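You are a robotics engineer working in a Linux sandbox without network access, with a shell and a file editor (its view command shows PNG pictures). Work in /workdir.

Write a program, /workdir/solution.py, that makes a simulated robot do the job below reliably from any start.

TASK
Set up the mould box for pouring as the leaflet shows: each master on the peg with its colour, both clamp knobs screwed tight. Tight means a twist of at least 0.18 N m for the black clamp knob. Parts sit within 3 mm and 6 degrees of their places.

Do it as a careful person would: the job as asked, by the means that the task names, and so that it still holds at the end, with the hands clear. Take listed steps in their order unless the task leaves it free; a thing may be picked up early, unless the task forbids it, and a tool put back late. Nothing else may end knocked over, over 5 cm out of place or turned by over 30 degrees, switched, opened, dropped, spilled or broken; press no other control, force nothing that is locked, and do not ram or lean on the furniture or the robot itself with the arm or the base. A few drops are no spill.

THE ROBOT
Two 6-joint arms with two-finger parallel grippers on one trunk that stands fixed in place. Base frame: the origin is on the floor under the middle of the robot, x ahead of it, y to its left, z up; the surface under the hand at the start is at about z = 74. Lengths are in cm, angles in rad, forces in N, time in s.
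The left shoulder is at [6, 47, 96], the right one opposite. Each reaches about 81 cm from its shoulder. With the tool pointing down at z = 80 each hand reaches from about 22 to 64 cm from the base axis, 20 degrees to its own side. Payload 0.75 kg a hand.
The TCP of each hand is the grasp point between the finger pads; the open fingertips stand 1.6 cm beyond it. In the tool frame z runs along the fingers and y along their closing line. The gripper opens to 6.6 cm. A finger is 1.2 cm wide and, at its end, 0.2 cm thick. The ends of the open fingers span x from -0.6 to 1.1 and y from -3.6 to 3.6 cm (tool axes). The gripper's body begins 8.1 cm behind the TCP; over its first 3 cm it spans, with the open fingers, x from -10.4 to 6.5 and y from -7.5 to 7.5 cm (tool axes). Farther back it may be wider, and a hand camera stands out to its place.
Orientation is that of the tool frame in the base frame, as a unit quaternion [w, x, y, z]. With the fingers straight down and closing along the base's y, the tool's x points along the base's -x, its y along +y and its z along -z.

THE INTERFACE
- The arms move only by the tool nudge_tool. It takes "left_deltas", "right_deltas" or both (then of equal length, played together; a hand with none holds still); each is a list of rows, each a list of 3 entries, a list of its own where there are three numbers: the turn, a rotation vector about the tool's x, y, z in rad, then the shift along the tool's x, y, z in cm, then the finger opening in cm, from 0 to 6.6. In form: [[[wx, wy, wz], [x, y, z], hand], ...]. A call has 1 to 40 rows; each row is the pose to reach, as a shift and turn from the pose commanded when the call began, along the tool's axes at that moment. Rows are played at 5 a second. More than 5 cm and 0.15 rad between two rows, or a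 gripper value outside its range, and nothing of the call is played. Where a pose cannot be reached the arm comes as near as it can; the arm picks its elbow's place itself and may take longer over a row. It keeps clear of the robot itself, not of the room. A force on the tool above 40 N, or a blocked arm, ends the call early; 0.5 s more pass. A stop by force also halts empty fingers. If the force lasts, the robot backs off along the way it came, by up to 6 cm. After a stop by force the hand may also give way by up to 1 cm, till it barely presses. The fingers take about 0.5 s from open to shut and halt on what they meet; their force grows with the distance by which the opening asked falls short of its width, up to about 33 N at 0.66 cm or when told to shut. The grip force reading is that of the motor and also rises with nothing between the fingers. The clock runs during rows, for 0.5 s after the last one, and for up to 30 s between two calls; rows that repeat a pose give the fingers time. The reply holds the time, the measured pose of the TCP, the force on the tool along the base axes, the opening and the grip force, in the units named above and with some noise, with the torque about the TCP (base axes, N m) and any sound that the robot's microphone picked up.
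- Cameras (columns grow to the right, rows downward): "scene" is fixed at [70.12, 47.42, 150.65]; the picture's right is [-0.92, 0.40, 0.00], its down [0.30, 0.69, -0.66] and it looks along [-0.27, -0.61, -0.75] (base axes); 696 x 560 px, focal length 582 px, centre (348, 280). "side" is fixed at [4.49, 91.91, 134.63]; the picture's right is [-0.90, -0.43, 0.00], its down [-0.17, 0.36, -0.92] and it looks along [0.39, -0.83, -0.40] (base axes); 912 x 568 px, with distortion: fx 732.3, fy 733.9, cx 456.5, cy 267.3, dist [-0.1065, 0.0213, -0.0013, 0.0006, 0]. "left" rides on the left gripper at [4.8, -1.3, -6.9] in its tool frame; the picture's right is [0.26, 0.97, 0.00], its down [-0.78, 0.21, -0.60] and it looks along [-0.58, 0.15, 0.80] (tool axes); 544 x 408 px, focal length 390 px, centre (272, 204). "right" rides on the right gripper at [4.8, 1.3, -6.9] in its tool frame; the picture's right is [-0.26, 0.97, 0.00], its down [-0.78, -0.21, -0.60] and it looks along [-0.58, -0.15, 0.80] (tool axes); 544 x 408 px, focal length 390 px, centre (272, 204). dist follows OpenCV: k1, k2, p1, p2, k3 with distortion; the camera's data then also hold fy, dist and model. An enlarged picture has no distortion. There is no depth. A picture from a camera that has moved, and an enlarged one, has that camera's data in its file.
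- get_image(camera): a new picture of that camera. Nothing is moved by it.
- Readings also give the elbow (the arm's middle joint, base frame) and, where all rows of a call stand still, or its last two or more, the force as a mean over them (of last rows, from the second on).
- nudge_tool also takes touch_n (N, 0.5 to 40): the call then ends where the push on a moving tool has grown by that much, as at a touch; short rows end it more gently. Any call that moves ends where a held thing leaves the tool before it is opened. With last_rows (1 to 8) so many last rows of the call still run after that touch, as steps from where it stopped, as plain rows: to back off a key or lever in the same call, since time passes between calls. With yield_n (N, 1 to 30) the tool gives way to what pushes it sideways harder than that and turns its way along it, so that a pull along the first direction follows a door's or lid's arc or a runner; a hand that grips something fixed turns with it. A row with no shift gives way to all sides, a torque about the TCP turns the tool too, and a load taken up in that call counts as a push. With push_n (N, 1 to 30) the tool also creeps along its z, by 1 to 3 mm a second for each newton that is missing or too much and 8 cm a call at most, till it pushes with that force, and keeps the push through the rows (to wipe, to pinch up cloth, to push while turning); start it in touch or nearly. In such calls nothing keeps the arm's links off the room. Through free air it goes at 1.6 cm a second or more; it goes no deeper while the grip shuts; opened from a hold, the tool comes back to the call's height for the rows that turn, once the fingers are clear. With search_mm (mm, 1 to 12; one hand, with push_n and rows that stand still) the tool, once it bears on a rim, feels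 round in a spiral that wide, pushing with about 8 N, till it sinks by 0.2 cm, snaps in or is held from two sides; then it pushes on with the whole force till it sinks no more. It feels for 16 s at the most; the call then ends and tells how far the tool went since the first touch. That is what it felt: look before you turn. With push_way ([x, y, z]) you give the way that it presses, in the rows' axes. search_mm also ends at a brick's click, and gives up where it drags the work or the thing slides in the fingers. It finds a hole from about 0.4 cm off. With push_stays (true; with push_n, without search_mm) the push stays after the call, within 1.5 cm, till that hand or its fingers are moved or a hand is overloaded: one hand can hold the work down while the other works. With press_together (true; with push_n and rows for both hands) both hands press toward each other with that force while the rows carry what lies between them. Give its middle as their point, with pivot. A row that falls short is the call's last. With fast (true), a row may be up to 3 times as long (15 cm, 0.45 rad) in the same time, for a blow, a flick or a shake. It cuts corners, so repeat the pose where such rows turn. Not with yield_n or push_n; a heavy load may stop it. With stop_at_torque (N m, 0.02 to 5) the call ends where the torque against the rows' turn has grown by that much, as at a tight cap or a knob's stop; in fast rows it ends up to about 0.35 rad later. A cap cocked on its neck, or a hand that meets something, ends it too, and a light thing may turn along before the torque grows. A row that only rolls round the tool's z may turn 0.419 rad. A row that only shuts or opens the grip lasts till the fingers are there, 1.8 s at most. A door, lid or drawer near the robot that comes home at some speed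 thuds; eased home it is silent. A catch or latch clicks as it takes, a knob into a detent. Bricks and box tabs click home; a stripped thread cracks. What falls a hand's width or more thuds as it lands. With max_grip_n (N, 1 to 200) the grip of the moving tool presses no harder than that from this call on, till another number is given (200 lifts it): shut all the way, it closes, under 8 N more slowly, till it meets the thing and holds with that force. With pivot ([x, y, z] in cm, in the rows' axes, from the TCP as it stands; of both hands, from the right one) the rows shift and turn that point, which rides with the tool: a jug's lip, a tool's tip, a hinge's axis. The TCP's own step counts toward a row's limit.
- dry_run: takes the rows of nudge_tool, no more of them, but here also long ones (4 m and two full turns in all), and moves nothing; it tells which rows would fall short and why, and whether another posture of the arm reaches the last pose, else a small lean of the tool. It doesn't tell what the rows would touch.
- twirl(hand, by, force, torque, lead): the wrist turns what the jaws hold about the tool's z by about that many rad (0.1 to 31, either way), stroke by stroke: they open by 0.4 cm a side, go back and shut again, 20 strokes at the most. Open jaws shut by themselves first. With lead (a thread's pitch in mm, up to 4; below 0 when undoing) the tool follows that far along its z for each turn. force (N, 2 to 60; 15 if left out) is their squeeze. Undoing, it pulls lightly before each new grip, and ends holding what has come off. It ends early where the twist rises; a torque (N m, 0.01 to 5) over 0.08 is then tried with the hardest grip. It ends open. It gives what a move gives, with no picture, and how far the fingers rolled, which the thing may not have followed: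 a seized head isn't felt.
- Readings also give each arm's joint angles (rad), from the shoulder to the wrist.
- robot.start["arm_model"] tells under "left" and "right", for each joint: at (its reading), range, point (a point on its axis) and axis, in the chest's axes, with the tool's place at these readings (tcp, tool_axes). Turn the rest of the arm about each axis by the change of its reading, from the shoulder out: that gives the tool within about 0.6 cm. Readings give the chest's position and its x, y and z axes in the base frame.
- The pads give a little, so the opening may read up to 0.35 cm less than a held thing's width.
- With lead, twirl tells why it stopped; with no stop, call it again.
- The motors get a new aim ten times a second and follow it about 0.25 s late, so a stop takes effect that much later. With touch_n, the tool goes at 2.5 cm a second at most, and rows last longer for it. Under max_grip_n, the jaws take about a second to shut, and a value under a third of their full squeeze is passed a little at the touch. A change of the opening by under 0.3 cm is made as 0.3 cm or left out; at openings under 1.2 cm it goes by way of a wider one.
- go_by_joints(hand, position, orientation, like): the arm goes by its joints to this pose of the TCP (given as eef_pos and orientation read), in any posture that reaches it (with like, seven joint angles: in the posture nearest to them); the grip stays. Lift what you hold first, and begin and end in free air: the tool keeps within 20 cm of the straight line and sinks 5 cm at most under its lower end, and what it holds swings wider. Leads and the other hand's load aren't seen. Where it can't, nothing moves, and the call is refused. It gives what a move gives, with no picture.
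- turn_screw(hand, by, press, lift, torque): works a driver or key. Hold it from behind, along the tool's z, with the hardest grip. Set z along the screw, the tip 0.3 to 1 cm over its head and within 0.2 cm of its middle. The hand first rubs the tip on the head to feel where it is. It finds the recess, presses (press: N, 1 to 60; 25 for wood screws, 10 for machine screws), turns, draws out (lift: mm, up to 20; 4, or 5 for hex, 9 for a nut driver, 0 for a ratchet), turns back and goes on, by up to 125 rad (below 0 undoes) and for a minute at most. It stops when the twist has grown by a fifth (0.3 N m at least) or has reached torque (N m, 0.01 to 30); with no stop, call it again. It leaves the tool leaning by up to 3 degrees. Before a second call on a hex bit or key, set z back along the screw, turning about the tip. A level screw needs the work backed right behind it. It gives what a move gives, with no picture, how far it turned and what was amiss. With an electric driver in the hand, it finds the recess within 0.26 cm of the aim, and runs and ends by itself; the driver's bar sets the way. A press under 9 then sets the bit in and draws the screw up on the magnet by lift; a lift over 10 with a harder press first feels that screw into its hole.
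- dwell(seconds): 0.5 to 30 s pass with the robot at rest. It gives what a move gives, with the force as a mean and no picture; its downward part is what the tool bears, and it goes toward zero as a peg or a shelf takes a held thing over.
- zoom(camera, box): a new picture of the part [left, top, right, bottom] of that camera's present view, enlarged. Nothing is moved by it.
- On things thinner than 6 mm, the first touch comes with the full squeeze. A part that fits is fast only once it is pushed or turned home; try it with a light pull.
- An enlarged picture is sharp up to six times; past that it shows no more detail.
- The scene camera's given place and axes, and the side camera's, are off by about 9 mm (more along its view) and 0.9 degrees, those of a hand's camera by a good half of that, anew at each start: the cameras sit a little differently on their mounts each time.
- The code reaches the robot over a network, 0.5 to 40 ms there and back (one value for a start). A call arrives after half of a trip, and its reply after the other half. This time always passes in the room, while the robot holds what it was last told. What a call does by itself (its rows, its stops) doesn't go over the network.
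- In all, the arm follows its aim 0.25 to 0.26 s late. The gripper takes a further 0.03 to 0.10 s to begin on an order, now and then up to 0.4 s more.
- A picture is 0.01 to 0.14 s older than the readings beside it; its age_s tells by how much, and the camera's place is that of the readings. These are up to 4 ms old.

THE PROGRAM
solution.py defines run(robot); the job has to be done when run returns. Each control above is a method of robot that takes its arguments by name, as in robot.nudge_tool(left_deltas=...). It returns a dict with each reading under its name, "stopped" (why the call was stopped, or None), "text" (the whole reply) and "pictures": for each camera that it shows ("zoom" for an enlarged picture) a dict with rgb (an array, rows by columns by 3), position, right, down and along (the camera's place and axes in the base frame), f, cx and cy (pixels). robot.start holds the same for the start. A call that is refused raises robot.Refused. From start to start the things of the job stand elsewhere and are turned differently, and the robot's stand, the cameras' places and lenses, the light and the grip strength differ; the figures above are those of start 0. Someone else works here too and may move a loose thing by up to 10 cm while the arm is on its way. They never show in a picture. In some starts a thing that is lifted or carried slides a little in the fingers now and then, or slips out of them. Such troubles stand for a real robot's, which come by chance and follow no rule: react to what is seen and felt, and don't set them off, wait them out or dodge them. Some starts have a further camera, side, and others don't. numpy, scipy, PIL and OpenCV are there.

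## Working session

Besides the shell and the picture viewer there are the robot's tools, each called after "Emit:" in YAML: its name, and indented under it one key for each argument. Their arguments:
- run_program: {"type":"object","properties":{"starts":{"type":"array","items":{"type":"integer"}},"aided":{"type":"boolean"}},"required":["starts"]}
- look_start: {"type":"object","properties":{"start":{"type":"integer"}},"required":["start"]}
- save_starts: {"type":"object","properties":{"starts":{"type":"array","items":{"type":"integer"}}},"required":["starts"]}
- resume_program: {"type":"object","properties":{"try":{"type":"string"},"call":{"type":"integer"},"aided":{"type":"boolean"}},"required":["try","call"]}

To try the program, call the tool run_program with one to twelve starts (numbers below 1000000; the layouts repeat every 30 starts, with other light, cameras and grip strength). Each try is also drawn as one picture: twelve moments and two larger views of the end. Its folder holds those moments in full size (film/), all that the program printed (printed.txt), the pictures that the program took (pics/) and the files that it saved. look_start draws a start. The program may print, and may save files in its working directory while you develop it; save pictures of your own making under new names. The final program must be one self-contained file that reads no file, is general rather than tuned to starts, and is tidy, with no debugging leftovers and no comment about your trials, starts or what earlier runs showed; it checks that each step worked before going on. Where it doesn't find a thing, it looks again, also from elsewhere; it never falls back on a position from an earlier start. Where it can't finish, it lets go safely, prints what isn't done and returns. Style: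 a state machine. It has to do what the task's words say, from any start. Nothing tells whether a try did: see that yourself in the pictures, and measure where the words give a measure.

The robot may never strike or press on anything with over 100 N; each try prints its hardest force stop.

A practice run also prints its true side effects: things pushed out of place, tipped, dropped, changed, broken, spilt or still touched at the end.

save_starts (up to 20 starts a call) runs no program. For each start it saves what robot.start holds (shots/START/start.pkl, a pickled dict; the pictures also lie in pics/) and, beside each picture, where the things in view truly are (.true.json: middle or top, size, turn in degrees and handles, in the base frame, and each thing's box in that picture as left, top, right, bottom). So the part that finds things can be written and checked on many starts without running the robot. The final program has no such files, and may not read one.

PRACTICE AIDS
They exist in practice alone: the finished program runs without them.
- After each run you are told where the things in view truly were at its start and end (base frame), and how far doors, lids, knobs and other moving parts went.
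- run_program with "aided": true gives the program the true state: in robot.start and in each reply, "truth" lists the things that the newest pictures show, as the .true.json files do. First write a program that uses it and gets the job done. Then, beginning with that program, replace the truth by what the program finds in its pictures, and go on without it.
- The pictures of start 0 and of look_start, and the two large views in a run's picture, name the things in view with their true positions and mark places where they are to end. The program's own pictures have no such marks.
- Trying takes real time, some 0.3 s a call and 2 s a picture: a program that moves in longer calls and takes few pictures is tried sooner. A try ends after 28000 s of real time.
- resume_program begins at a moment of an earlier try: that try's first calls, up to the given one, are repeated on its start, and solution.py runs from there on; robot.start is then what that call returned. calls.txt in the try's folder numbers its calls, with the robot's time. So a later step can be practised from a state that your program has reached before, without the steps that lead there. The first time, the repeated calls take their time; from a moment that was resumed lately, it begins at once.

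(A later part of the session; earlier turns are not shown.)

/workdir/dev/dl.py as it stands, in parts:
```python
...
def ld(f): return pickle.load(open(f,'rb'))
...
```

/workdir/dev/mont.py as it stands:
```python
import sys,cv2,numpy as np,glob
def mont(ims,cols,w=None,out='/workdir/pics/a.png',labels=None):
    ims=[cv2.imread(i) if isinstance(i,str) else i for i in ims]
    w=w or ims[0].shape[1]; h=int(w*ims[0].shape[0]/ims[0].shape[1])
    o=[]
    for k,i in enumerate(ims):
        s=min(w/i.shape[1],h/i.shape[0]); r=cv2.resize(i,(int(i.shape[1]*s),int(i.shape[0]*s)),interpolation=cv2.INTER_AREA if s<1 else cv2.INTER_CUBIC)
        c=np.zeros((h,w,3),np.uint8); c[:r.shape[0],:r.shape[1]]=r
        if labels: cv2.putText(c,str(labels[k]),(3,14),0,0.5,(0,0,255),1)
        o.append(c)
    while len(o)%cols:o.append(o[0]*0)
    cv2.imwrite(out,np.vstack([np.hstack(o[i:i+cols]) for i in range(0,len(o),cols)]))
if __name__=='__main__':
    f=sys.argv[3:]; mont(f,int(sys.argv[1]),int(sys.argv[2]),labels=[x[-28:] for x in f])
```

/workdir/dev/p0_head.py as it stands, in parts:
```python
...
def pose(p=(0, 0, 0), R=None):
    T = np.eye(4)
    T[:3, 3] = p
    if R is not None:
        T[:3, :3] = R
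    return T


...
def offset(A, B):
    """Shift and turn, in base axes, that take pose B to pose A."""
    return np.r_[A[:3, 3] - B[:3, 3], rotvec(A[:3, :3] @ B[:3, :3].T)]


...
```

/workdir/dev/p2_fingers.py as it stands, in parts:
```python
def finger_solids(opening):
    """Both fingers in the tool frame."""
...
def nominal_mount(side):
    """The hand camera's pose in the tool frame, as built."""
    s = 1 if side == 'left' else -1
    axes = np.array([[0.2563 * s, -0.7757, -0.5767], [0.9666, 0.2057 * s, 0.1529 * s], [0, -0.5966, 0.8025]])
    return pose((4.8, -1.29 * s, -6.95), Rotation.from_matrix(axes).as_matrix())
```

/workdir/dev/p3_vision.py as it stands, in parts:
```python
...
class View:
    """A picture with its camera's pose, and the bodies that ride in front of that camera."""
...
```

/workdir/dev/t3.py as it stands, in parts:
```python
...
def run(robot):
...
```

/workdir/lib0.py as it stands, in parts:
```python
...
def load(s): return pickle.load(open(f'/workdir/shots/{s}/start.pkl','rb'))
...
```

```bash
cd /workdir; cat dev/p3_vision.py dev/dl.py
```

```text
# ---------------------------------------------------------------- pictures

class View:
    """A picture with its camera's pose, and the bodies that ride in front of that camera."""

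    def __init__(self, picture, T=None, fixed=()):
        self.rgb = np.asarray(picture['rgb'], np.float32)
        self.size = np.array(self.rgb.shape[1::-1])
        self.f = float(picture['f'])
        self.centre = np.array([picture['cx'], picture['cy']]) - 0.5
        if picture.get('dist') is not None:
            K = np.array([[self.f, 0, self.centre[0]], [0, picture['fy'], self.centre[1]], [0, 0, 1]])
            square = K.copy()
            square[1, 1] = self.f
            self.rgb = cv2.undistort(self.rgb, K, np.asarray(picture['dist'], float), None, square)
        axes = np.array([picture['right'], picture['down'], picture['along']], float).T
        self.given = pose(picture['position'], Rotation.from_matrix(axes).as_matrix())
        self.T = self.given if T is None else T
        self.fixed = list(fixed)

    def project(self, X):
        """Pixels and depths of points."""
        P = (np.atleast_2d(X) - self.T[:3, 3]) @ self.T[:3, :3]
        return self.centre + self.f * P[:, :2] / np.maximum(P[:, 2:], 1e-3), P[:, 2]

    def rays(self, pixels):
        d = (np.atleast_2d(pixels) - self.centre) / self.f
        return np.c_[d, np.ones(len(d))] @ self.T[:3, :3].T

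    def on_level(self, pixels, z):
        rays = self.rays(pixels)
        return self.T[:3, 3] + rays * ((z - self.T[2, 3]) / rays[:, 2:])

    def holds(self, pixels, margin=0):
        return ((pixels >= margin) & (pixels <= self.size - 1 - margin)).all(-1)

    def cast(self, pixels, bodies):
        """Depth and material of the nearest solid at these pixels."""
        rays = self.rays(pixels)
        depth = np.full(len(rays), np.inf)
        material = np.full(len(rays), NOTHING)
        for solids, T in bodies:
            origin, local = apply(inverse(T), self.T[:3, 3]), rays @ T[:3, :3]
            for solid in solids:
                corners, z = self.project(apply(T, solid.points))
                near = np.nonzero(((pixels >= corners.min(0)) & (pixels <= corners.max(0))).all(1) | (z.min() < 0.1))[0]
                if len(near):
                    t = solid.distance(origin, local[near])
                    first = t < depth[near]
                    depth[near[first]], material[near[first]] = t[first], solid.material
        return depth, material

    def sample(self, pixels):
        pixels = pixels.astype(np.float32)
        return cv2.remap(self.rgb, pixels[..., 0], pixels[..., 1], cv2.INTER_LINEAR, borderMode=cv2.BORDER_REPLICATE)


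class Outline:
    """Points on the visible outline of a body in one view, each with the contrast expected across it."""

    def __init__(self, view, solids, T, others=(), spacing=4.0, margin=4):
        self.view = view
        eye = apply(inverse(T), view.T[:3, 3])
        rows = [np.zeros((0, 11))]
        for solid in solids:
            if solid.weight > 0:
                rows.append(self.rim(solid, T, eye, spacing))
        rows = np.vstack(rows)
        X = apply(T, rows[:, :3])
        pixel, depth = view.project(X)
        along = unit(view.project(X + 0.01 * rows[:, 3:6] @ T[:3, :3].T)[0] - pixel)
        normal = along[:, ::-1] * [1, -1]
        outward = view.project(X + 0.01 * rows[:, 6:9] @ T[:3, :3].T)[0] - pixel
        normal *= np.sign((normal * outward).sum(1))[:, None]
        keep = view.holds(pixel, margin) & (depth > 1)
        rows, pixel, normal, depth = rows[keep], pixel[keep], normal[keep], depth[keep]
        scene = [(solids, T), *others, *view.fixed]
        probes = np.vstack([pixel - 0.3 * normal, pixel - 2.5 * normal, pixel + 0.7 * normal, pixel + 3 * normal])
        far, seen = (a.reshape(4, -1) for a in view.cast(probes, scene))
        own = rows[:, 9].astype(int)
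        keep = (seen[0] == own) & (seen[1] == own) & (seen[2] != own) & (seen[3] == seen[2]) & (far[2] > depth - 0.25)
        keep &= seen[2] != MATERIALS.index('finger')
        keep &= (seen[2] != MATERIALS.index('steel')) | (own < MATERIALS.index('black'))
        self.points, self.weight = rows[keep, :3], rows[keep, 10]
        self.pixel, self.normal = pixel[keep], normal[keep]
        own, beyond = own[keep], seen[2][keep]
        self.mix = np.where((own < beyond)[:, None], MIX[own], -MIX[np.minimum(beyond, NOTHING - 1)])

    def rim(self, solid, T, eye, spacing):
        """Evenly spread points of a solid's silhouette: place, tangent, outward way, material, weight."""
        first, second = solid.sides
        edge = (first[:, :3] @ eye + first[:, 3] > 0) != (second[:, :3] @ eye + second[:, 3] > 0)
        a, b = solid.ends[0][edge], solid.ends[1][edge]
        ends = [self.view.project(apply(T, e))[0] for e in (a, b)]
        length = np.minimum(np.linalg.norm(ends[0] - ends[1], axis=1), 1500) + 1e-6
        total = np.cumsum(length)
        at = np.arange(spacing / 2, length.sum(), spacing)
        i = np.searchsorted(total, at)
        share = ((total[i] - at) / length[i])[:, None]
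        outward = unit(first[edge, :3] + second[edge, :3])
        return np.c_[a[i] * share + b[i] * (1 - share), unit(b - a)[i], outward[i],
                     np.full(len(i), solid.material), np.full(len(i), solid.weight)]

    def search(self, reach):
        """Finds, across the outline, the edges in the picture that have the expected contrast."""
        steps = np.arange(-reach - 4, reach + 5)
        line = self.pixel[:, None] + steps[None, :, None] * self.normal[:, None]
        side = (self.normal[:, ::-1] * [1, -1])[:, None]
        colour = sum(self.view.sample(line + k * side) for k in (-1, 0, 1)) / 3
        smooth = (colour[:, :-2] + 2 * colour[:, 1:-1] + colour[:, 2:]) / 4
        slope = np.linalg.norm(smooth[:, 2:] - smooth[:, :-2], axis=2)
        level = (np.log(colour + 12) * self.mix[:, None]).sum(2)
        drop = (level[:, 1:-7] + level[:, 2:-6] - level[:, 6:-2] - level[:, 7:-1]) / 2
        before, here, after = slope[:, 1:-3], slope[:, 2:-2], slope[:, 3:-1]
        peak = (here > before) & (here >= after) & self.view.holds(line[:, 4:-4], 2)
        self.strength = np.clip((drop - 0.15) / 0.6, 0, 1) * np.clip(here / 14, 0, 1) * peak
        self.edges = steps[4:-4] + 0.5 * (before - after) / np.minimum(before - 2 * here + after, -1e-6) * peak

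    def match(self, T, scale):
        """For the body at T: the gap to the likeliest edge, how much it counts, and its slope by the pose."""
        X = apply(T, self.points)
        pixel, depth = self.view.project(X)
        gaps = self.edges - ((pixel - self.pixel) * self.normal).sum(1)[:, None]
        merit = self.strength / (1 + (gaps / scale) ** 2) ** 2
        best = np.arange(len(X)), merit.argmax(1)
        aside = (self.normal * (pixel - self.view.centre)).sum(1)
        slope = (np.c_[self.view.f * self.normal, -aside] / depth[:, None]) @ self.view.T[:3, :3].T
        return gaps[best], merit[best], np.c_[slope, np.cross(X - T[:3, 3], slope)]


class Fit:
    """Pose of a body that best explains its outline in some views, given a guess and that guess's spread."""

    def __init__(self, views, solids, guess, spread, others=(), reaches=(14, 6, 3), start=None):
        prior = np.diag(1 / np.square(spread)) if np.ndim(spread) == 1 else np.linalg.inv(spread)
        self.T = guess if start is None else start
        self.information, self.support, self.count = prior, 0.0, 0
        for reach in reaches:
            self.outlines = [o for o in (Outline(v, solids, self.T, others) for v in views) if len(o.points)]
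            if not self.outlines:
                return
            for outline in self.outlines:
                outline.search(reach)
            weight = np.concatenate([o.weight for o in self.outlines])
            for scale in np.geomspace(reach * 0.8, max(reach / 4, 1.2), 7):
                gap, merit, slope = (np.concatenate(a) for a in zip(*(o.match(self.T, scale) for o in self.outlines)))
                weighted = slope.T * merit * weight / scale ** 2
                self.information = weighted @ slope + prior
                step = np.linalg.solve(self.information, weighted @ gap - prior @ offset(self.T, guess))
                self.T = moved(self.T, step)
        self.count = len(gap)
        self.support = float(((np.abs(gap) < 1.5) * (merit > 0.08) * weight).sum() / weight.sum())


def sweep(view, solids, guess, radius, yaws=(0.0,), count=3):
    """The best few poses on a level grid round the guess, by the contrast along the outline."""
    level = np.log(cv2.GaussianBlur(view.rgb, (0, 0), 1.2) + 12)
    coarse = np.mgrid[0:view.size[1]:4, 0:view.size[0]:4][::-1].transpose(1, 2, 0)
    hidden = view.cast(coarse.reshape(-1, 2) + 1.5, view.fixed)[1].reshape(coarse.shape[:2]) != NOTHING
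    hidden = cv2.resize(cv2.dilate(hidden.astype(np.uint8), np.ones((3, 3))), tuple(view.size)) > 0
    level[hidden] = np.nan
    bare = copy.copy(view)
    bare.fixed = []
    pixel_size = max(view.project(guess[:3, 3])[1][0], 5) / view.f
    step = max(4 * pixel_size, radius / 25)
    gap = step / pixel_size
    axis = np.arange(-int(radius / step) - 1, int(radius / step) + 2) * step
    grid = np.array([(x, y, 0) for x in axis for y in axis if np.hypot(x, y) <= radius + step])
    found = []
    for yaw in yaws:
        T = moved(guess, np.array([0, 0, 0, 0, 0, yaw]))
        outline = Outline(bare, solids, T, margin=-2000)
        pick = np.arange(0, len(outline.points), len(outline.points) // 150 + 1)
        if len(pick) < 8:
            continue
        X = apply(T, outline.points[pick])[None] + grid[:, None]
        pixels = view.project(X.reshape(-1, 3))[0].reshape(len(grid), -1, 2)
        inner, outer = (cv2.remap(level, (pixels + k * outline.normal[pick]).astype(np.float32), None, cv2.INTER_NEAREST,
                                  borderValue=(np.nan,) * 3) for k in (-gap, gap))
        drop = np.clip(((inner - outer) * outline.mix[pick]).sum(2) / 0.7, -0.5, 1)
        score = np.nan_to_num(drop, nan=0.15) @ outline.weight[pick] / outline.weight[pick].sum()
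        found += [(score[i], yaw, grid[i], shifted(T, grid[i])) for i in np.argsort(-score)[:60]]
    best = []
    for entry in sorted(found, key=lambda e: -e[0]):
        if len(best) < count and all(norm(entry[2] - b[2]) > 3 * step or abs(entry[1] - b[1]) > 0.3 for b in best):
            best.append(entry)
    return [entry[3] for entry in best]


import sys,pickle,glob,time
sys.path.insert(0,'/workdir/dev')
for f in ('p0_head','p1_solid','p3_vision','shapes_par','p2_fingers'): exec(open(f'/workdir/dev/{f}.py').read())
from mont import mont
np.set_printoptions(precision=2,suppress=True,linewidth=200)
def ld(f): return pickle.load(open(f,'rb'))
def tpose(p,name,i=0,dz=0):
    t=[t for t in p['truth'] if name in t['name']][i]
    return flat(*t['centre'][:2],t['foot_top_z'][0]+dz,t['yaw']*DEG)
def draw(view,bodies,scale=1,im=None,full=False):
    im=cv2.resize(np.clip(view.rgb,0,255).astype(np.uint8)[:,:,::-1].copy(),None,fx=scale,fy=scale,interpolation=cv2.INTER_CUBIC)
    for k,(S,T) in enumerate(bodies):
        if full:
            eye=apply(inverse(T),view.T[:3,3]); o=Outline.__new__(Outline); o.view=view
            for s in S:
                r=o.rim(s,T,eye,3.0)
                if len(r):
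                    for u in view.project(apply(T,r[:,:3]))[0]:
                        if np.abs(u).max()<5000: cv2.circle(im,tuple(np.round(((u+.5)*scale-.5)*8).astype(int)),4,(255,0,255),-1,cv2.LINE_AA,3)
            continue
        o=Outline(view,S,T,bodies[:k]+bodies[k+1:])
        if not len(o.points): continue
        o.search(3); g,m,_=o.match(T,1.2)
        for u,gg,mm in zip(o.pixel,g,m):
            cv2.circle(im,tuple(np.round(((u+.5)*scale-.5)*8).astype(int)),8,(0,255,0) if abs(gg)<1.5 and mm>.08 else (255,0,255),-1,cv2.LINE_AA,3)
    return im

class DOutline(Outline):
    """keeps, for each sample, which vertices it lies between"""
    def __init__(self,view,solids,T,others=(),**k):
        self.tab=[]; self.solids=solids
        super().__init__(view,solids,T,others,**k)
        idx=np.round(self.weight).astype(int); tab=np.array(self.tab).reshape(-1,5)[idx]
        self.ia,self.ib,self.sh,self.weight=tab[:,0].astype(int),tab[:,1].astype(int),tab[:,2:3],tab[:,3]; self.si=tab[:,4].astype(int)
    def rim(self,solid,T,eye,spacing):
        first,second=solid.sides
        edge=(first[:,:3]@eye+first[:,3]>0)!=(second[:,:3]@eye+second[:,3]>0)
        a,b=solid.ends[0][edge],solid.ends[1][edge]
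        r=super().rim(solid,T,eye,spacing)
        if not len(r): return r
        si=[s is solid for s in self.solids].index(True); off=sum(len(s.points) for s in self.solids[:si])
        ends=[self.view.project(apply(T,e))[0] for e in (a,b)]
        length=np.minimum(np.linalg.norm(ends[0]-ends[1],axis=1),1500)+1e-6; total=np.cumsum(length)
        at=np.arange(spacing/2,length.sum(),spacing); i=np.searchsorted(total,at); share=(total[i]-at)/length[i]
        f=lambda q: np.abs(q[:,None]-solid.points[None]).sum(2).argmin(1)+off
        n=len(self.tab); self.tab+=list(np.c_[f(a)[i],f(b)[i],share,r[:,10],np.full(len(i),si)])
        r[:,10]=n+np.arange(len(i)); return r
def shapefit(make,P,free,groups,reaches=(8,5,3,3),psig=0.5,verbose=True):
    """groups: dicts with views=[(view,args)], T, T0, sig, others"""
    P=dict(P); Pi=dict(P); n=len(free)
    for reach in reaches:
        cache={}
        def get(args):
            if args not in cache:
                S=make(P,*args); V=np.vstack([s.points for s in S]); D=[]
                for k in free:
                    Q=dict(P); Q[k]+=1e-3; D.append((np.vstack([s.points for s in make(Q,*args)])-V)/1e-3)
                cache[args]=S,np.array(D)
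            return cache[args]
        O=[]
        for g in groups:
            os=[]
            for v,args in g['views']:
                S,D=get(args); o=DOutline(v,S,g['T'],g.get('others',()))
                if len(o.points): o.search(reach); o.D=D[:,o.ia]*o.sh+D[:,o.ib]*(1-o.sh); os.append(o)
            O.append(os)
        for scale in np.geomspace(reach*.8,max(reach/4,1.2),8):
            N=n+6*len(groups); H=np.zeros((N,N)); b=np.zeros(N); tot=[]
            H[range(n),range(n)]+=1/psig**2; b[:n]-=np.array([P[k]-Pi[k] for k in free])/psig**2
            for j,(g,os) in enumerate(zip(groups,O)):
                ix=np.r_[:n,n+6*j:n+6*j+6]; pr=1/np.square(g['sig']); H[ix[n:],ix[n:]]+=pr; b[ix[n:]]-=pr*offset(g['T'],g['T0'])
                for o in os:
                    gap,m,J=o.match(g['T'],scale); Jp=np.einsum('kij,ij->ik',o.D,J[:,:3]@g['T'][:3,:3]); J=np.c_[Jp,J]
                    W=J.T*m*o.weight/scale**2; H[np.ix_(ix,ix)]+=W@J; b[ix]+=W@gap; tot.append(np.c_[gap,m])
            d=np.linalg.solve(H,b)
            for k,x in zip(free,d): P[k]+=x
            for j,(g,os) in enumerate(zip(groups,O)):
                g['T']=moved(g['T'],d[n+6*j:n+6*j+6])
                for o in os: o.points=o.points+np.einsum('k,kij->ij',d[:n],o.D)
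        t=np.vstack(tot); ok=(abs(t[:,0])<1.5)&(t[:,1]>.08)
        if verbose: print('reach',reach,'support %.3f rms %.3f'%(ok.mean(),np.sqrt((t[ok,0]**2).mean())))
    sd=np.sqrt(np.diag(np.linalg.inv(H))[:n])
    print(', '.join(f'{k}={P[k]:.3f}'+(f'(±{s:.2f})' if s>0.015 else '') for k,s in zip(free,sd)))
    return P
def mount_of(run,c):
    side={'r':'right','l':'left'}[c]; N=nominal_mount(side)
    p=ld(f'{run}/f{c}6.6.pkl'); v=View(p,N); S=finger_solids(p['w'])
    F=Fit([v],S,np.eye(4),[.6,.6,.6,.008,.008,.008],reaches=(45,25,12,6,3))
    return inverse(F.T)@N,F
def handview(p,M):
    v=View(p); tool=v.given@inverse(nominal_mount(p['cam'])); v.tool=tool; v.T=tool@M; v.fixed=[(finger_solids(p['w']),tool)]; return v
```

```bash
cd /workdir; cat dev/shapes_par.py dev/common.py dev/t4.py dev/mont.py; nproc; free -g
```

```text
def base_solids(P):
    S=[block('plate',(-P['lx'],P['lx']),(-P['ly'],P['ly']),(-0.02,0),0.3)]
    for sx in (-1,1):
        for sy in (-1,1):
            def b(x0,x1,y0,y1): S.append(block('black',(sx*x0,sx*x1),(sy*y0,sy*y1),(0,P['h'])))
            b(P['x0'],P['xa'],P['y0'],P['ya']); b(P['x0'],P['x1'],P['yb'],P['y1']); b(P['xb'],P['x1'],P['y0'],P['y1']); b(P['xd'],P['x1'],P['yd'],P['y1'])
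        S.append(lathe('steel',[(P['rr'],0),(P['rr'],P['rs'])],sx*P['rx'],weight=0))
        S.append(lathe('steel',[(P['tr'],P['rs']),(P['tr'],P['rt'])],sx*P['rx'],weight=0))
    for m,x in (('red',0),('yellow',P['px'])): S.append(lathe(m,[(P['dr'],0),(P['dr'],0.02)],x))
    for x in (-P['px'],0,P['px']): S.append(lathe('steel',[(P['pr'],0),(P['pr'],P['ph']-0.1),(P['pr']-0.1,P['ph'])],x,weight=0))
    return S
P0=dict(lx=10.3,ly=6.6,h=4.2,x0=5.0,x1=7.0,y0=2.8,y1=4.6,xa=5.6,ya=3.4,xb=6.3,yb=4.05,xd=5.55,yd=3.35,rx=8.45,rr=0.5,rs=5.2,tr=0.3,rt=7.6,px=3.4,dr=1.44,pr=0.4,ph=0.9)
def finger_solids(P,w):
    S=[]
    for s in (-1,1):
        pts=[(P['a0'],0,1.6),(P['a1'],0,1.6),(P['a0'],P['t0'],1.6),(P['a1'],P['t0'],1.6),
             (P['b0'],P['i0'],-4.5),(P['b1'],P['i1'],-4.5),(P['c0'],P['t1'],-4.5),(P['c1'],P['t2'],-4.5)]
        S.append(Solid('finger',[(x,s*(y+w/2+P['g']),z) for x,y,z in pts]))
    return S
PF=dict(a0=-.3,a1=.8,t0=0.15,b0=-2.4,b1=2.7,c0=-2.2,c1=2.1,t1=2.5,t2=2.6,g=0,i0=.6,i1=.6)
import numpy as np, cv2, time, pickle
from scipy.spatial.transform import Rotation as Rot
np.set_printoptions(precision=2, suppress=True, linewidth=200)
def q2R(q): return Rot.from_quat([q[1],q[2],q[3],q[0]]).as_matrix()
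def rv(R): return Rot.from_matrix(R).as_rotvec()
def Rv(v): return Rot.from_rotvec(v).as_matrix()
DOWN=np.diag([-1.,1,-1])
def down(yaw=0., pitch=0.):
    return Rv([0,0,yaw])@Rv([0,-pitch,0])@DOWN
class Arm:
    def __init__(s, robot, side):
        s.robot=robot; s.side=side; s.take(robot.start); s.cp=s.p.copy(); s.cR=s.R.copy(); s.w=6.6
    def take(s,r):
        h=s.side; s.r=r
        s.p=np.array(r[h+'_eef_pos'],float); s.R=q2R(r[h+'_orientation']); s.F=np.array(r[h+'_force']); s.width=r[h+'_gripper_width']; s.q=np.array(r[h+'_joint angles'])
    def rows(s,rows,**kw):
        r=s.robot.nudge_tool(**{s.side+'_deltas':rows},**kw); s.take(r); return r
    def move(s,p=None,R=None,w=None,step=2.5,hold=0,astep=0.13,**kw):
        p=s.cp if p is None else np.array(p,float); R=s.cR if R is None else R; w=s.w if w is None else w
        d=s.cR.T@(p-s.cp); a=rv(s.cR.T@R)
        n=int(max(1,np.ceil(np.linalg.norm(d)/step),np.ceil(np.linalg.norm(a)/astep)))
        rows=[[list(a*i/n),list(d*i/n),w] for i in range(1,n+1)]
        rows+= [rows[-1]]*hold
        r=s.rows(rows,**kw); s.cp=p; s.cR=R; s.w=w
        return r
    def show(s,tag=''):
        print(f"{tag:10s} t={s.r['time']} cmd",s.cp,'p',s.p,'err',s.p-s.cp,'rot',np.degrees(rv(s.R@s.cR.T)),'F',s.F,'w',s.width,s.r[s.side+'_gripper_force'],s.r['stopped'])
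LOG=[]
def snap(robot,cam,name,box=None,arm=None):
    r=robot.zoom(camera=cam,box=[float(b) for b in box]) if box is not None else robot.get_image(camera=cam)
    p=r['pictures']['zoom' if box is not None else cam]
    p=dict(p); p['name']=name; p['cam']=cam; p['truth']=r.get('truth')
    if arm is not None: p['tp']=arm.p.copy(); p['tR']=arm.R.copy(); p['q']=arm.q.copy(); p['w']=arm.width
    pickle.dump(p,open(f'{name}.pkl','wb'))
    cv2.imwrite(name+'.png',p['rgb'][:,:,::-1])
    return p
def thing(r,name): return [t for t in r['truth'] if name in t['name']]
def proj(p,X):
    X=np.atleast_2d(X)-p['position']; z=X@p['along']; x=X@p['right']/z; y=X@p['down']/z
    if p.get('dist') is not None:
        k1,k2,p1,p2,k3=p['dist']; r=x*x+y*y; g=1+k1*r+k2*r*r+k3*r**3
        x,y=x*g+2*p1*x*y+p2*(r+2*x*x), y*g+p1*(r+2*y*y)+2*p2*x*y
    return np.c_[p['cx']+p['f']*x, p['cy']+p.get('fy',p['f'])*y]
def zbox(p,X,zoom):
    H,W=p['rgb'].shape[:2]; u=proj(p,X)[0]; w,h=W/zoom,H/zoom
    l=np.clip(u[0]-w/2,0,W-w); t=np.clip(u[1]-h/2,0,H-h)
    return [l,t,l+w,t+h]
def run(robot):
    s=robot.start
    L=Arm(robot,'left'); Rr=Arm(robot,'right')
    L.move([30,30,100],down())
    k=0
    for yaw in (0,0.8,1.57,2.3):
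      for w in (6.6,2.4):
        Rr.move([38,-20,86],down(yaw),w=w,hold=2)
        for cam in ('scene','side'):
            p=s['pictures'][cam]
            snap(robot,cam,f'{cam}_{k}',zbox(p,Rr.p+[0,0,4],4.5),arm=Rr)
        k+=1
import sys,cv2,numpy as np,glob
def mont(ims,cols,w=None,out='/workdir/pics/a.png',labels=None):
    ims=[cv2.imread(i) if isinstance(i,str) else i for i in ims]
    w=w or ims[0].shape[1]; h=int(w*ims[0].shape[0]/ims[0].shape[1])
    o=[]
    for k,i in enumerate(ims):
        s=min(w/i.shape[1],h/i.shape[0]); r=cv2.resize(i,(int(i.shape[1]*s),int(i.shape[0]*s)),interpolation=cv2.INTER_AREA if s<1 else cv2.INTER_CUBIC)
        c=np.zeros((h,w,3),np.uint8); c[:r.shape[0],:r.shape[1]]=r
        if labels: cv2.putText(c,str(labels[k]),(3,14),0,0.5,(0,0,255),1)
        o.append(c)
    while len(o)%cols:o.append(o[0]*0)
    cv2.imwrite(out,np.vstack([np.hstack(o[i:i+cols]) for i in range(0,len(o),cols)]))
if __name__=='__main__':
    f=sys.argv[3:]; mont(f,int(sys.argv[1]),int(sys.argv[2]),labels=[x[-28:] for x in f])
2
               total        used        free      shared  buff/cache   available
Mem:               3           0           3           0           0           3
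Swap:              0           0           0
```

View /workdir/start0/pics/000_scene.png

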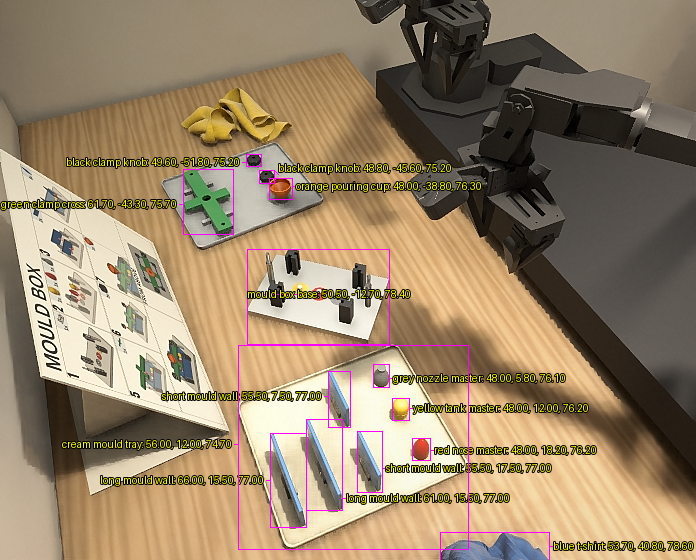

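```bash
cd /workdir; cat dev/t3.py | head -70; cat > dev/f4.py <<'E'
from dl import *
def calib(run,c,ws=('6.6','2.5')):
    side={'r':'right','l':'left'}[c]; N=nominal_mount(side)
    ps=[ld(f'{run}/f{c}{w}.pkl') for w in ws]
    out=[]
    for p in ps:
        v=View(p,N); S=finger_solids(p['w']); Fs=[]
        for dx in (-.5,0,.5):
            for dz in (-.7,0,.7):
                Fs.append(Fit([v],S,np.eye(4),[.5,.5,.6,.006,.006,.006],reaches=(30,14,6,3),start=pose((dx,0,dz))))
        F=max(Fs,key=lambda F:F.support)
        print(run[-8:],c,p['w'],offset(F.T,np.eye(4))*[1,1,1,57.3,57.3,57.3],'%.3f'%F.support,np.sqrt(np.diag(np.linalg.inv(F.information)))[:3],sum(abs(f.support-F.support)<.01 for f in Fs))
for s in (2,6,10):
    for c in 'rl':
        t=time.time(); calib(f'/workdir/runs/007_start{s}',c,('6.6','4.5','2.5','0'))
print(time.time()-t)
E
cd dev; python3 f4.py; python3 -c "
import pickle;d=pickle.load(open('/workdir/shots/2/start.pkl','rb'));print(d['arm_model'])"
```

```text
CAM={'left':(np.array([4.8,-1.3,-6.9]),np.array([-0.58,0.15,0.80])),'right':(np.array([4.8,1.3,-6.9]),np.array([-0.58,-0.15,0.80]))}
SH={'left':np.array([6,47,96.]),'right':np.array([6,-47,96.])}
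def view(a,X,yaw,pitch,dist,roll=0):
    R=Rv([0,0,yaw])@Rv([roll,0,0])@Rv([0,-pitch,0])@DOWN
    c=CAM[a.side][0]; d=np.array([-4.8,-c[1],9.5]); d/=np.linalg.norm(d)
    p=np.array(X)-R@(c+d*dist)
    wr=p-20*R[:,2]
    r=np.linalg.norm(wr-SH[a.side])
    return p,R,(30<r<59.5 and p[2]>87 and (p[0]<58 or p[2]<92))
def run(robot):
    rng=np.random.default_rng(1)
    s=robot.start
    L=Arm(robot,'left'); Rr=Arm(robot,'right')
    B=np.array(thing(s,'base')[0]['centre']); B[2]=76
    T=np.array(thing(s,'yellow tank')[0]['centre'])+[6,0,0]
    L.move([30,35,103],down())
    k=0
    while k<45:
        p,R,ok=view(Rr,B+rng.normal(size=3)*[1.5,1.5,0],rng.uniform(-0.9,2.4),rng.uniform(-0.35,0.25)*(k%2),rng.uniform(22,34),rng.uniform(-.2,.2)*(k%2))
        if not ok: continue
        Rr.move(p,R,step=4); Rr.show(f'r{k}'); snap(robot,'right',f'r{k:02d}',arm=Rr); k+=1
    for nm,z,zoom in (('cup',0,4),('knob',0,5),('cross',0,1)):
        X=np.array(thing(s,nm)[0]['centre'])
        for j,(yaw,pitch) in enumerate(((0,0),(0.6,0.45),(-0.5,-0.3))):
            p,R,ok=view(Rr,X,yaw,pitch,22)
            Rr.move(p,R,step=4); q=snap(robot,'right',f'{nm}{j}',arm=Rr)
            snap(robot,'right',f'{nm}{j}z',zbox(q,X,2.5),arm=Rr)
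    Rr.move([30,-35,100],down())
    for w in (6.6,5.5,4.5,3.5,2.5,1.5,0.6,0):
        Rr.move(w=w,hold=2); snap(robot,'right',f'fr{w}',arm=Rr)
    k=0
    while k<30:
        p,R,ok=view(L,T+rng.normal(size=3)*[1.5,1.5,0],rng.uniform(-1.6,0.9),rng.uniform(-0.35,0.25)*(k%2),rng.uniform(24,34),rng.uniform(-.2,.2)*(k%2))
        if not ok: continue
        L.move(p,R,step=4); L.show(f'l{k}'); snap(robot,'left',f'l{k:02d}',arm=L); k+=1
    for nm in ('grey noz','yellow tank','red nose','short'):
        X=np.array(thing(s,nm)[0]['centre'])
        for j,(yaw,pitch) in enumerate(((0,0.6),(-1.57,0.5))):
            p,R,ok=view(L,X,yaw,pitch,22)
            L.move(p,R,step=4); q=snap(robot,'left',f'{nm[:3]}{j}',arm=L)
            snap(robot,'left',f'{nm[:3]}{j}z',zbox(q,X,2.5),arm=L)
    L.move([30,35,100],down())
    for w in (6.6,5.5,4.5,3.5,2.5,1.5,0.6,0):
        L.move(w=w,hold=2); snap(robot,'left',f'fl{w}',arm=L)
7_start2 r 6.6 [ 0.58  0.2  -0.04 -0.04  0.25  0.07] 0.997 [0.   0.   0.01] 6
7_start2 r 4.5 [ 0.58  0.2  -0.02 -0.02  0.18  0.08] 0.984 [0.   0.   0.01] 7
7_start2 r 2.5 [0.56 0.2  0.   0.02 0.11 0.04] 0.994 [0.01 0.   0.02] 7
7_start2 r 0.0 [ 0.37  0.14  0.32 -0.05  0.08  0.01] 0.658 [0.21 0.07 0.53] 5
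7_start2 l 6.6 [-0.43 -0.02 -0.05 -0.63  0.05  0.04] 0.982 [0.   0.   0.01] 5
7_start2 l 4.5 [-0.44 -0.03 -0.04 -0.63 -0.02  0.09] 0.969 [0.01 0.   0.01] 6
7_start2 l 2.5 [-0.45 -0.02 -0.03 -0.63 -0.05  0.28] 0.946 [0.01 0.   0.03] 6
7_start2 l 0.0 [-0.1  -0.13 -0.85 -0.63  0.08  0.35] 0.771 [0.03 0.01 0.06] 3
7_start6 r 6.59 [-0.53  0.23  0.36  0.13 -0.15 -0.15] 1.000 [0.   0.   0.01] 2
7_start6 r 4.5 [-0.54  0.23  0.38  0.12 -0.21 -0.19] 0.969 [0.01 0.   0.02] 1
7_start6 r 2.51 [-0.57  0.22  0.44  0.14 -0.24 -0.27] 0.993 [0.01 0.   0.03] 3
7_start6 r 0.0 [ 0.05  0.37 -0.95  0.07 -0.22 -0.32] 0.728 [0.04 0.01 0.07] 3
7_start6 l 6.59 [-0.37  0.22  0.88 -0.06 -0.14  0.08] 0.989 [0.   0.   0.01] 8
7_start6 l 4.5 [-0.39  0.22  0.91 -0.07 -0.27  0.1 ] 0.978 [0.01 0.   0.02] 1
7_start6 l 2.51 [-0.21  0.08  0.42 -0.41 -0.11 -1.11] 0.915 [0.01 0.01 0.03] 8
7_start6 l 0.0 [-0.03  0.11 -0.01 -0.06 -0.1   0.01] 0.857 [0.24 0.08 0.51] 6
_start10 r 6.61 [ 0.67 -0.08 -1.12  0.08 -0.22  0.  ] 1.000 [0.   0.   0.01] 7
_start10 r 4.51 [ 0.66 -0.08 -1.1   0.08 -0.31 -0.02] 0.994 [0.   0.   0.01] 8
_start10 r 2.48 [ 0.68 -0.07 -1.16  0.05 -0.38 -0.09] 0.962 [0.01 0.   0.02] 9
_start10 r 0.0 [ 0.08 -0.31  0.01  0.08 -0.4   0.03] 0.959 [0.23 0.09 0.51] 6
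_start10 l 6.61 [-0.36 -0.28  0.26  0.03 -0.35  0.17] 0.982 [0.   0.   0.01] 3
_start10 l 4.51 [-0.36 -0.28  0.28  0.01 -0.42  0.19] 0.976 [0.01 0.   0.01] 2
_start10 l 2.48 [-0.32 -0.29  0.19 -0.   -0.45  0.27] 0.957 [0.01 0.   0.03] 5
_start10 l 0.0 [-0.18 -0.2  -0.08 -0.07 -0.32 -0.2 ] 0.659 [0.11 0.03 0.23] 2
1.1417665481567383
{'left': {'at': [1.07024, 0.38066, 0.00017, 1.06168, 0.00157, 1.71496, 1.06605], 'range': [[-3.05433, 3.05433], [-1.81514, 1.22173], [0.0, 0.0], [0.03491, 3.10669], [-3.05433, 3.05433], [-1.8326, 2.19911], [-3.05433, 3.05433]], 'point': [[6.0, 47.0, -4.81], [6.0, 47.0, 0.0], [6.0, 47.0, 0.0], [14.0, 32.37, 25.64], [23.52, 14.97, 28.2], [28.28, 6.27, 29.48], [28.19, 6.41, 19.01]], 'axis': [[0.0, 0.0, -1.0], [0.8773, 0.4799, 0.0], [0.0, 0.0, 0.0], [0.8773, 0.4799, 0.0], [-0.4759, 0.8701, -0.1281], [0.8774, 0.4797, -0.0016], [0.009, -0.0131, 0.9999]], 'slides': [False, False, False, False, False, False, False], 'tcp': [28.11, 6.53, 9.51], 'tool_axes': [[-1.0, 0.0036, 0.0082], [0.0037, 0.9999, 0.0131], [-0.0082, 0.0131, -0.9999]]}, 'right': {'at': [0.53843, 0.15865, 0.0, 1.52786, 0.0, 1.47027, 0.53494], 'range': [[-3.05433, 3.05433], [-1.81514, 1.22173], [0.0, 0.0], [0.03491, 3.10669], [-3.05433, 3.05433], [-1.8326, 2.19911], [-3.05433, 3.05433]], 'point': [[6.0, -47.0, -4.81], [6.0, -47.0, 0.0], [6.0, -47.0, 0.0], [15.12, -41.56, 28.68], [32.17, -31.37, 26.37], [40.7, -26.28, 25.22], [40.56, -26.36, 14.75]], 'axis': [[0.0, 0.0, 1.0], [-0.5127, 0.8585, 0.0], [0.0, 0.0, 0.0], [-0.5127, 0.8585, 0.0], [0.8528, 0.5093, -0.1155], [-0.5127, 0.8585, 0.0], [-0.0131, -0.0078, -0.9999]], 'slides': [False, False, False, False, False, False, False], 'tcp': [40.45, -26.43, 5.25], 'tool_axes': [[-0.9999, -0.0026, 0.0123], [-0.0027, 1.0, -0.0078], [-0.0123, -0.0078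, -0.9999]]}}
```

```bash
cd /workdir/dev; cat f3.py; python3 - <<'E'
import pickle
P,F=pickle.load(open('basefits.pkl','rb')); print(P); print(F[0])
p=pickle.load(open('/workdir/runs/007_start2/r00.pkl','rb')); print(p['truth'])
E
```

```text
exec(open('/workdir/dev/dl.py').read())
P0.update(h=4.3)
S=base_solids(P0); groups=[]; 
for s in (2,6,10):
    run=f'/workdir/runs/007_start{s}'
    for c in 'lr':
        M,F=mount_of(run,c); print(s,c,F.support,offset(F.T,np.eye(4))*[1,1,1,57,57,57])
    for k in range(45):
        p=ld(f'{run}/r{k:02d}.pkl'); v=handview(p,M); T0=tpose(p,'base',dz=1.2)
        Fs=[Fit([v],S,T,[2,2,2,.1,.1,.1],reaches=(20,10,5,3)) for T in sweep(v,S,T0,5,(-.1,0,.1),2)]
        F=max(Fs,key=lambda f:f.support)
        if F.support>.55 and F.count>200: groups.append(dict(views=[(v,())],T=F.T,T0=T0,sig=[3,3,3,.2,.2,.2],id=(s,k),q=p['q'],tool=v.tool))
        else: print('bad',s,k,F.support,F.count)
for f in sorted(glob.glob('/workdir/runs/006_*/s*_base.pkl')):
    p=ld(f); v=View(p); T0=tpose(p,'base',dz=1.2)
    F=Fit([v],S,T0,[2,2,2,.03,.03,.03],reaches=(90,50,25,12,6,3))
    if F.support>.5: groups.append(dict(views=[(v,())],T=F.T,T0=T0,sig=[3,3,3,.2,.2,.2],id=None))
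P=shapefit(base_solids,P0,['ly','h','x0','x1','y0','y1','xa','ya','xb','yb','xd','yd','px','dr'],groups,reaches=(6,4,3,3))
pickle.dump((P,[(g['id'],g['T'],g['T0'],g['q'],g['tool']) for g in groups if g['id']]),open('/workdir/dev/basefits.pkl','wb'))
S=base_solids(P)
mont([draw(g['views'][0][0],[(S,g['T'])],2) for g in groups[3::40]],2,900)
{'lx': 10.3, 'ly': np.float64(6.583832064730754), 'h': np.float64(4.40400425310939), 'x0': np.float64(4.956890654524693), 'x1': np.float64(6.819674791572368), 'y0': np.float64(2.7428971782406464), 'y1': np.float64(4.60752700659961), 'xa': np.float64(5.72377998975756), 'ya': np.float64(3.509094997224912), 'xb': np.float64(6.350960354098025), 'yb': np.float64(4.139801168728748), 'xd': np.float64(5.555637130800046), 'yd': np.float64(3.342820105347411), 'rx': 8.45, 'rr': 0.5, 'rs': 5.2, 'tr': 0.3, 'rt': 7.6, 'px': np.float64(3.423077151381486), 'dr': np.float64(1.4383039886774207), 'pr': 0.4, 'ph': 0.9}
((2, 0), array([[-9.75781824e-01,  2.18680990e-01,  5.33453617e-03,
         4.85581858e+01],
       [-2.18735315e-01, -9.75685326e-01, -1.38926708e-02,
        -1.31421759e+01],
       [ 2.16676567e-03, -1.47230670e-02,  9.99889262e-01,
         7.54332625e+01],
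       [ 0.00000000e+00,  0.00000000e+00,  0.00000000e+00,
         1.00000000e+00]]), array([[ -0.97029573,   0.2419219 ,   0.        ,  48.6       ],
       [ -0.2419219 ,  -0.97029573,   0.        , -13.5       ],
       [  0.        ,   0.        ,   1.        ,  75.2       ],
       [  0.        ,   0.        ,   0.        ,   1.        ]]), array([ 0.541,  0.696,  0.   ,  0.941, -0.002,  1.504, -1.682]), array([[ 6.07383777e-01, -7.94408034e-01,  9.07263373e-04,
         5.21156497e+01],
       [-7.94407915e-01, -6.07384340e-01, -5.72875840e-04,
        -1.94272977e+01],
       [ 1.00615473e-03, -3.72781714e-04, -9.99999424e-01,
         9.33356553e+01],
       [ 0.00000000e+00,  0.00000000e+00,  0.00000000e+00,
         1.00000000e+00]]))
[{'name': 'mould box base', 'centre': [48.6, -13.5, 78.4], 'size': [20.6, 13.2, 8.8], 'yaw': -166.0, 'tilt': 0, 'foot_top_z': [74.0, 82.8]}, {'name': 'grey nozzle master', 'centre': [48.0, 5.8, 76.1], 'size': [2.4, 2.4, 3.5], 'yaw': -90.0, 'tilt': 0, 'foot_top_z': [74.4, 77.9]}, {'name': 'red nose master', 'centre': [48.0, 18.2, 76.2], 'size': [2.3, 2.3, 3.6], 'yaw': -90.0, 'tilt': 0, 'foot_top_z': [74.4, 78.0]}, {'name': 'yellow tank master', 'centre': [48.0, 12.0, 76.2], 'size': [2.3, 2.3, 3.6], 'yaw': -90.0, 'tilt': 0, 'foot_top_z': [74.4, 77.9]}, {'name': 'long mould wall', 'centre': [66.0, 15.5, 77.0], 'size': [10.9, 0.5, 5.2], 'yaw': -90.0, 'tilt': 0, 'foot_top_z': [74.4, 79.6]}, {'name': 'short mould wall', 'centre': [55.5, 17.5, 77.0], 'size': [6.5, 0.5, 5.2], 'yaw': -90.0, 'tilt': 0, 'foot_top_z': [74.4, 79.6]}, {'name': 'long mould wall', 'centre': [61.0, 15.5, 77.0], 'size': [10.9, 0.5, 5.2], 'yaw': -90.0, 'tilt': 0, 'foot_top_z': [74.4, 79.6]}, {'name': 'short mould wall', 'centre': [55.5, 7.5, 77.0], 'size': [6.5, 0.5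, 5.2], 'yaw': -90.0, 'tilt': 0, 'foot_top_z': [74.4, 79.6]}, {'name': 'green clamp cross', 'centre': [61.0, -42.8, 75.7], 'size': [19.4, 8.8, 0.8], 'yaw': -89.0, 'tilt': 0, 'foot_top_z': [75.3, 76.1]}, {'name': 'orange pouring cup', 'centre': [48.0, -37.0, 76.3], 'size': [4.2, 4.2, 3.6], 'yaw': -89.0, 'tilt': 0, 'foot_top_z': [74.5, 78.1]}, {'name': 'black clamp knob', 'centre': [48.0, -43.8, 75.2], 'size': [2.9, 2.9, 1.6], 'yaw': -89.0, 'tilt': 0, 'foot_top_z': [74.4, 76.0]}, {'name': 'black clamp knob', 'centre': [48.1, -50.0, 75.2], 'size': [2.9, 2.9, 1.6], 'yaw': -89.0, 'tilt': 0, 'foot_top_z': [74.4, 76.0]}, {'name': 'grey mould tray', 'centre': [54.0, -42.9, 74.8], 'size': [22.0, 26.0, 1.6], 'yaw': -89.0, 'tilt': 0, 'foot_top_z': [74.0, 75.6]}, {'name': 'mould leaflet', 'centre': [82.7, -9.5, 87.3], 'size': [42.0, 19.3, 26.5], 'yaw': -90.0, 'tilt': 0, 'foot_top_z': [74.0, 100.5]}, {'name': 'blue t-shirt', 'centre': [53.7, 40.8, 78.6], 'corners': [[40.5, 34.9, 74.2], [64.1, 30.3, 74.4], [62.8, 44.0, 74.1], [46.5, 50.4, 74.6]], 'top_z': 88.3, 'own_corners': [[54.3, 43.5, 78.6], [44.5, 39.6, 74.1], [52.2, 43.3, 74.1], [60.3, 29.2, 74.1]], 'lies_open': 0.12, 'neck': [52.7, 37.7, 74.7]}, {'name': 'cream mould tray', 'centre': [56.0, 12.0, 74.7], 'size': [22.0, 26.0, 1.4], 'yaw': -90.0, 'tilt': 0, 'foot_top_z': [74.0, 75.4]}]
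```

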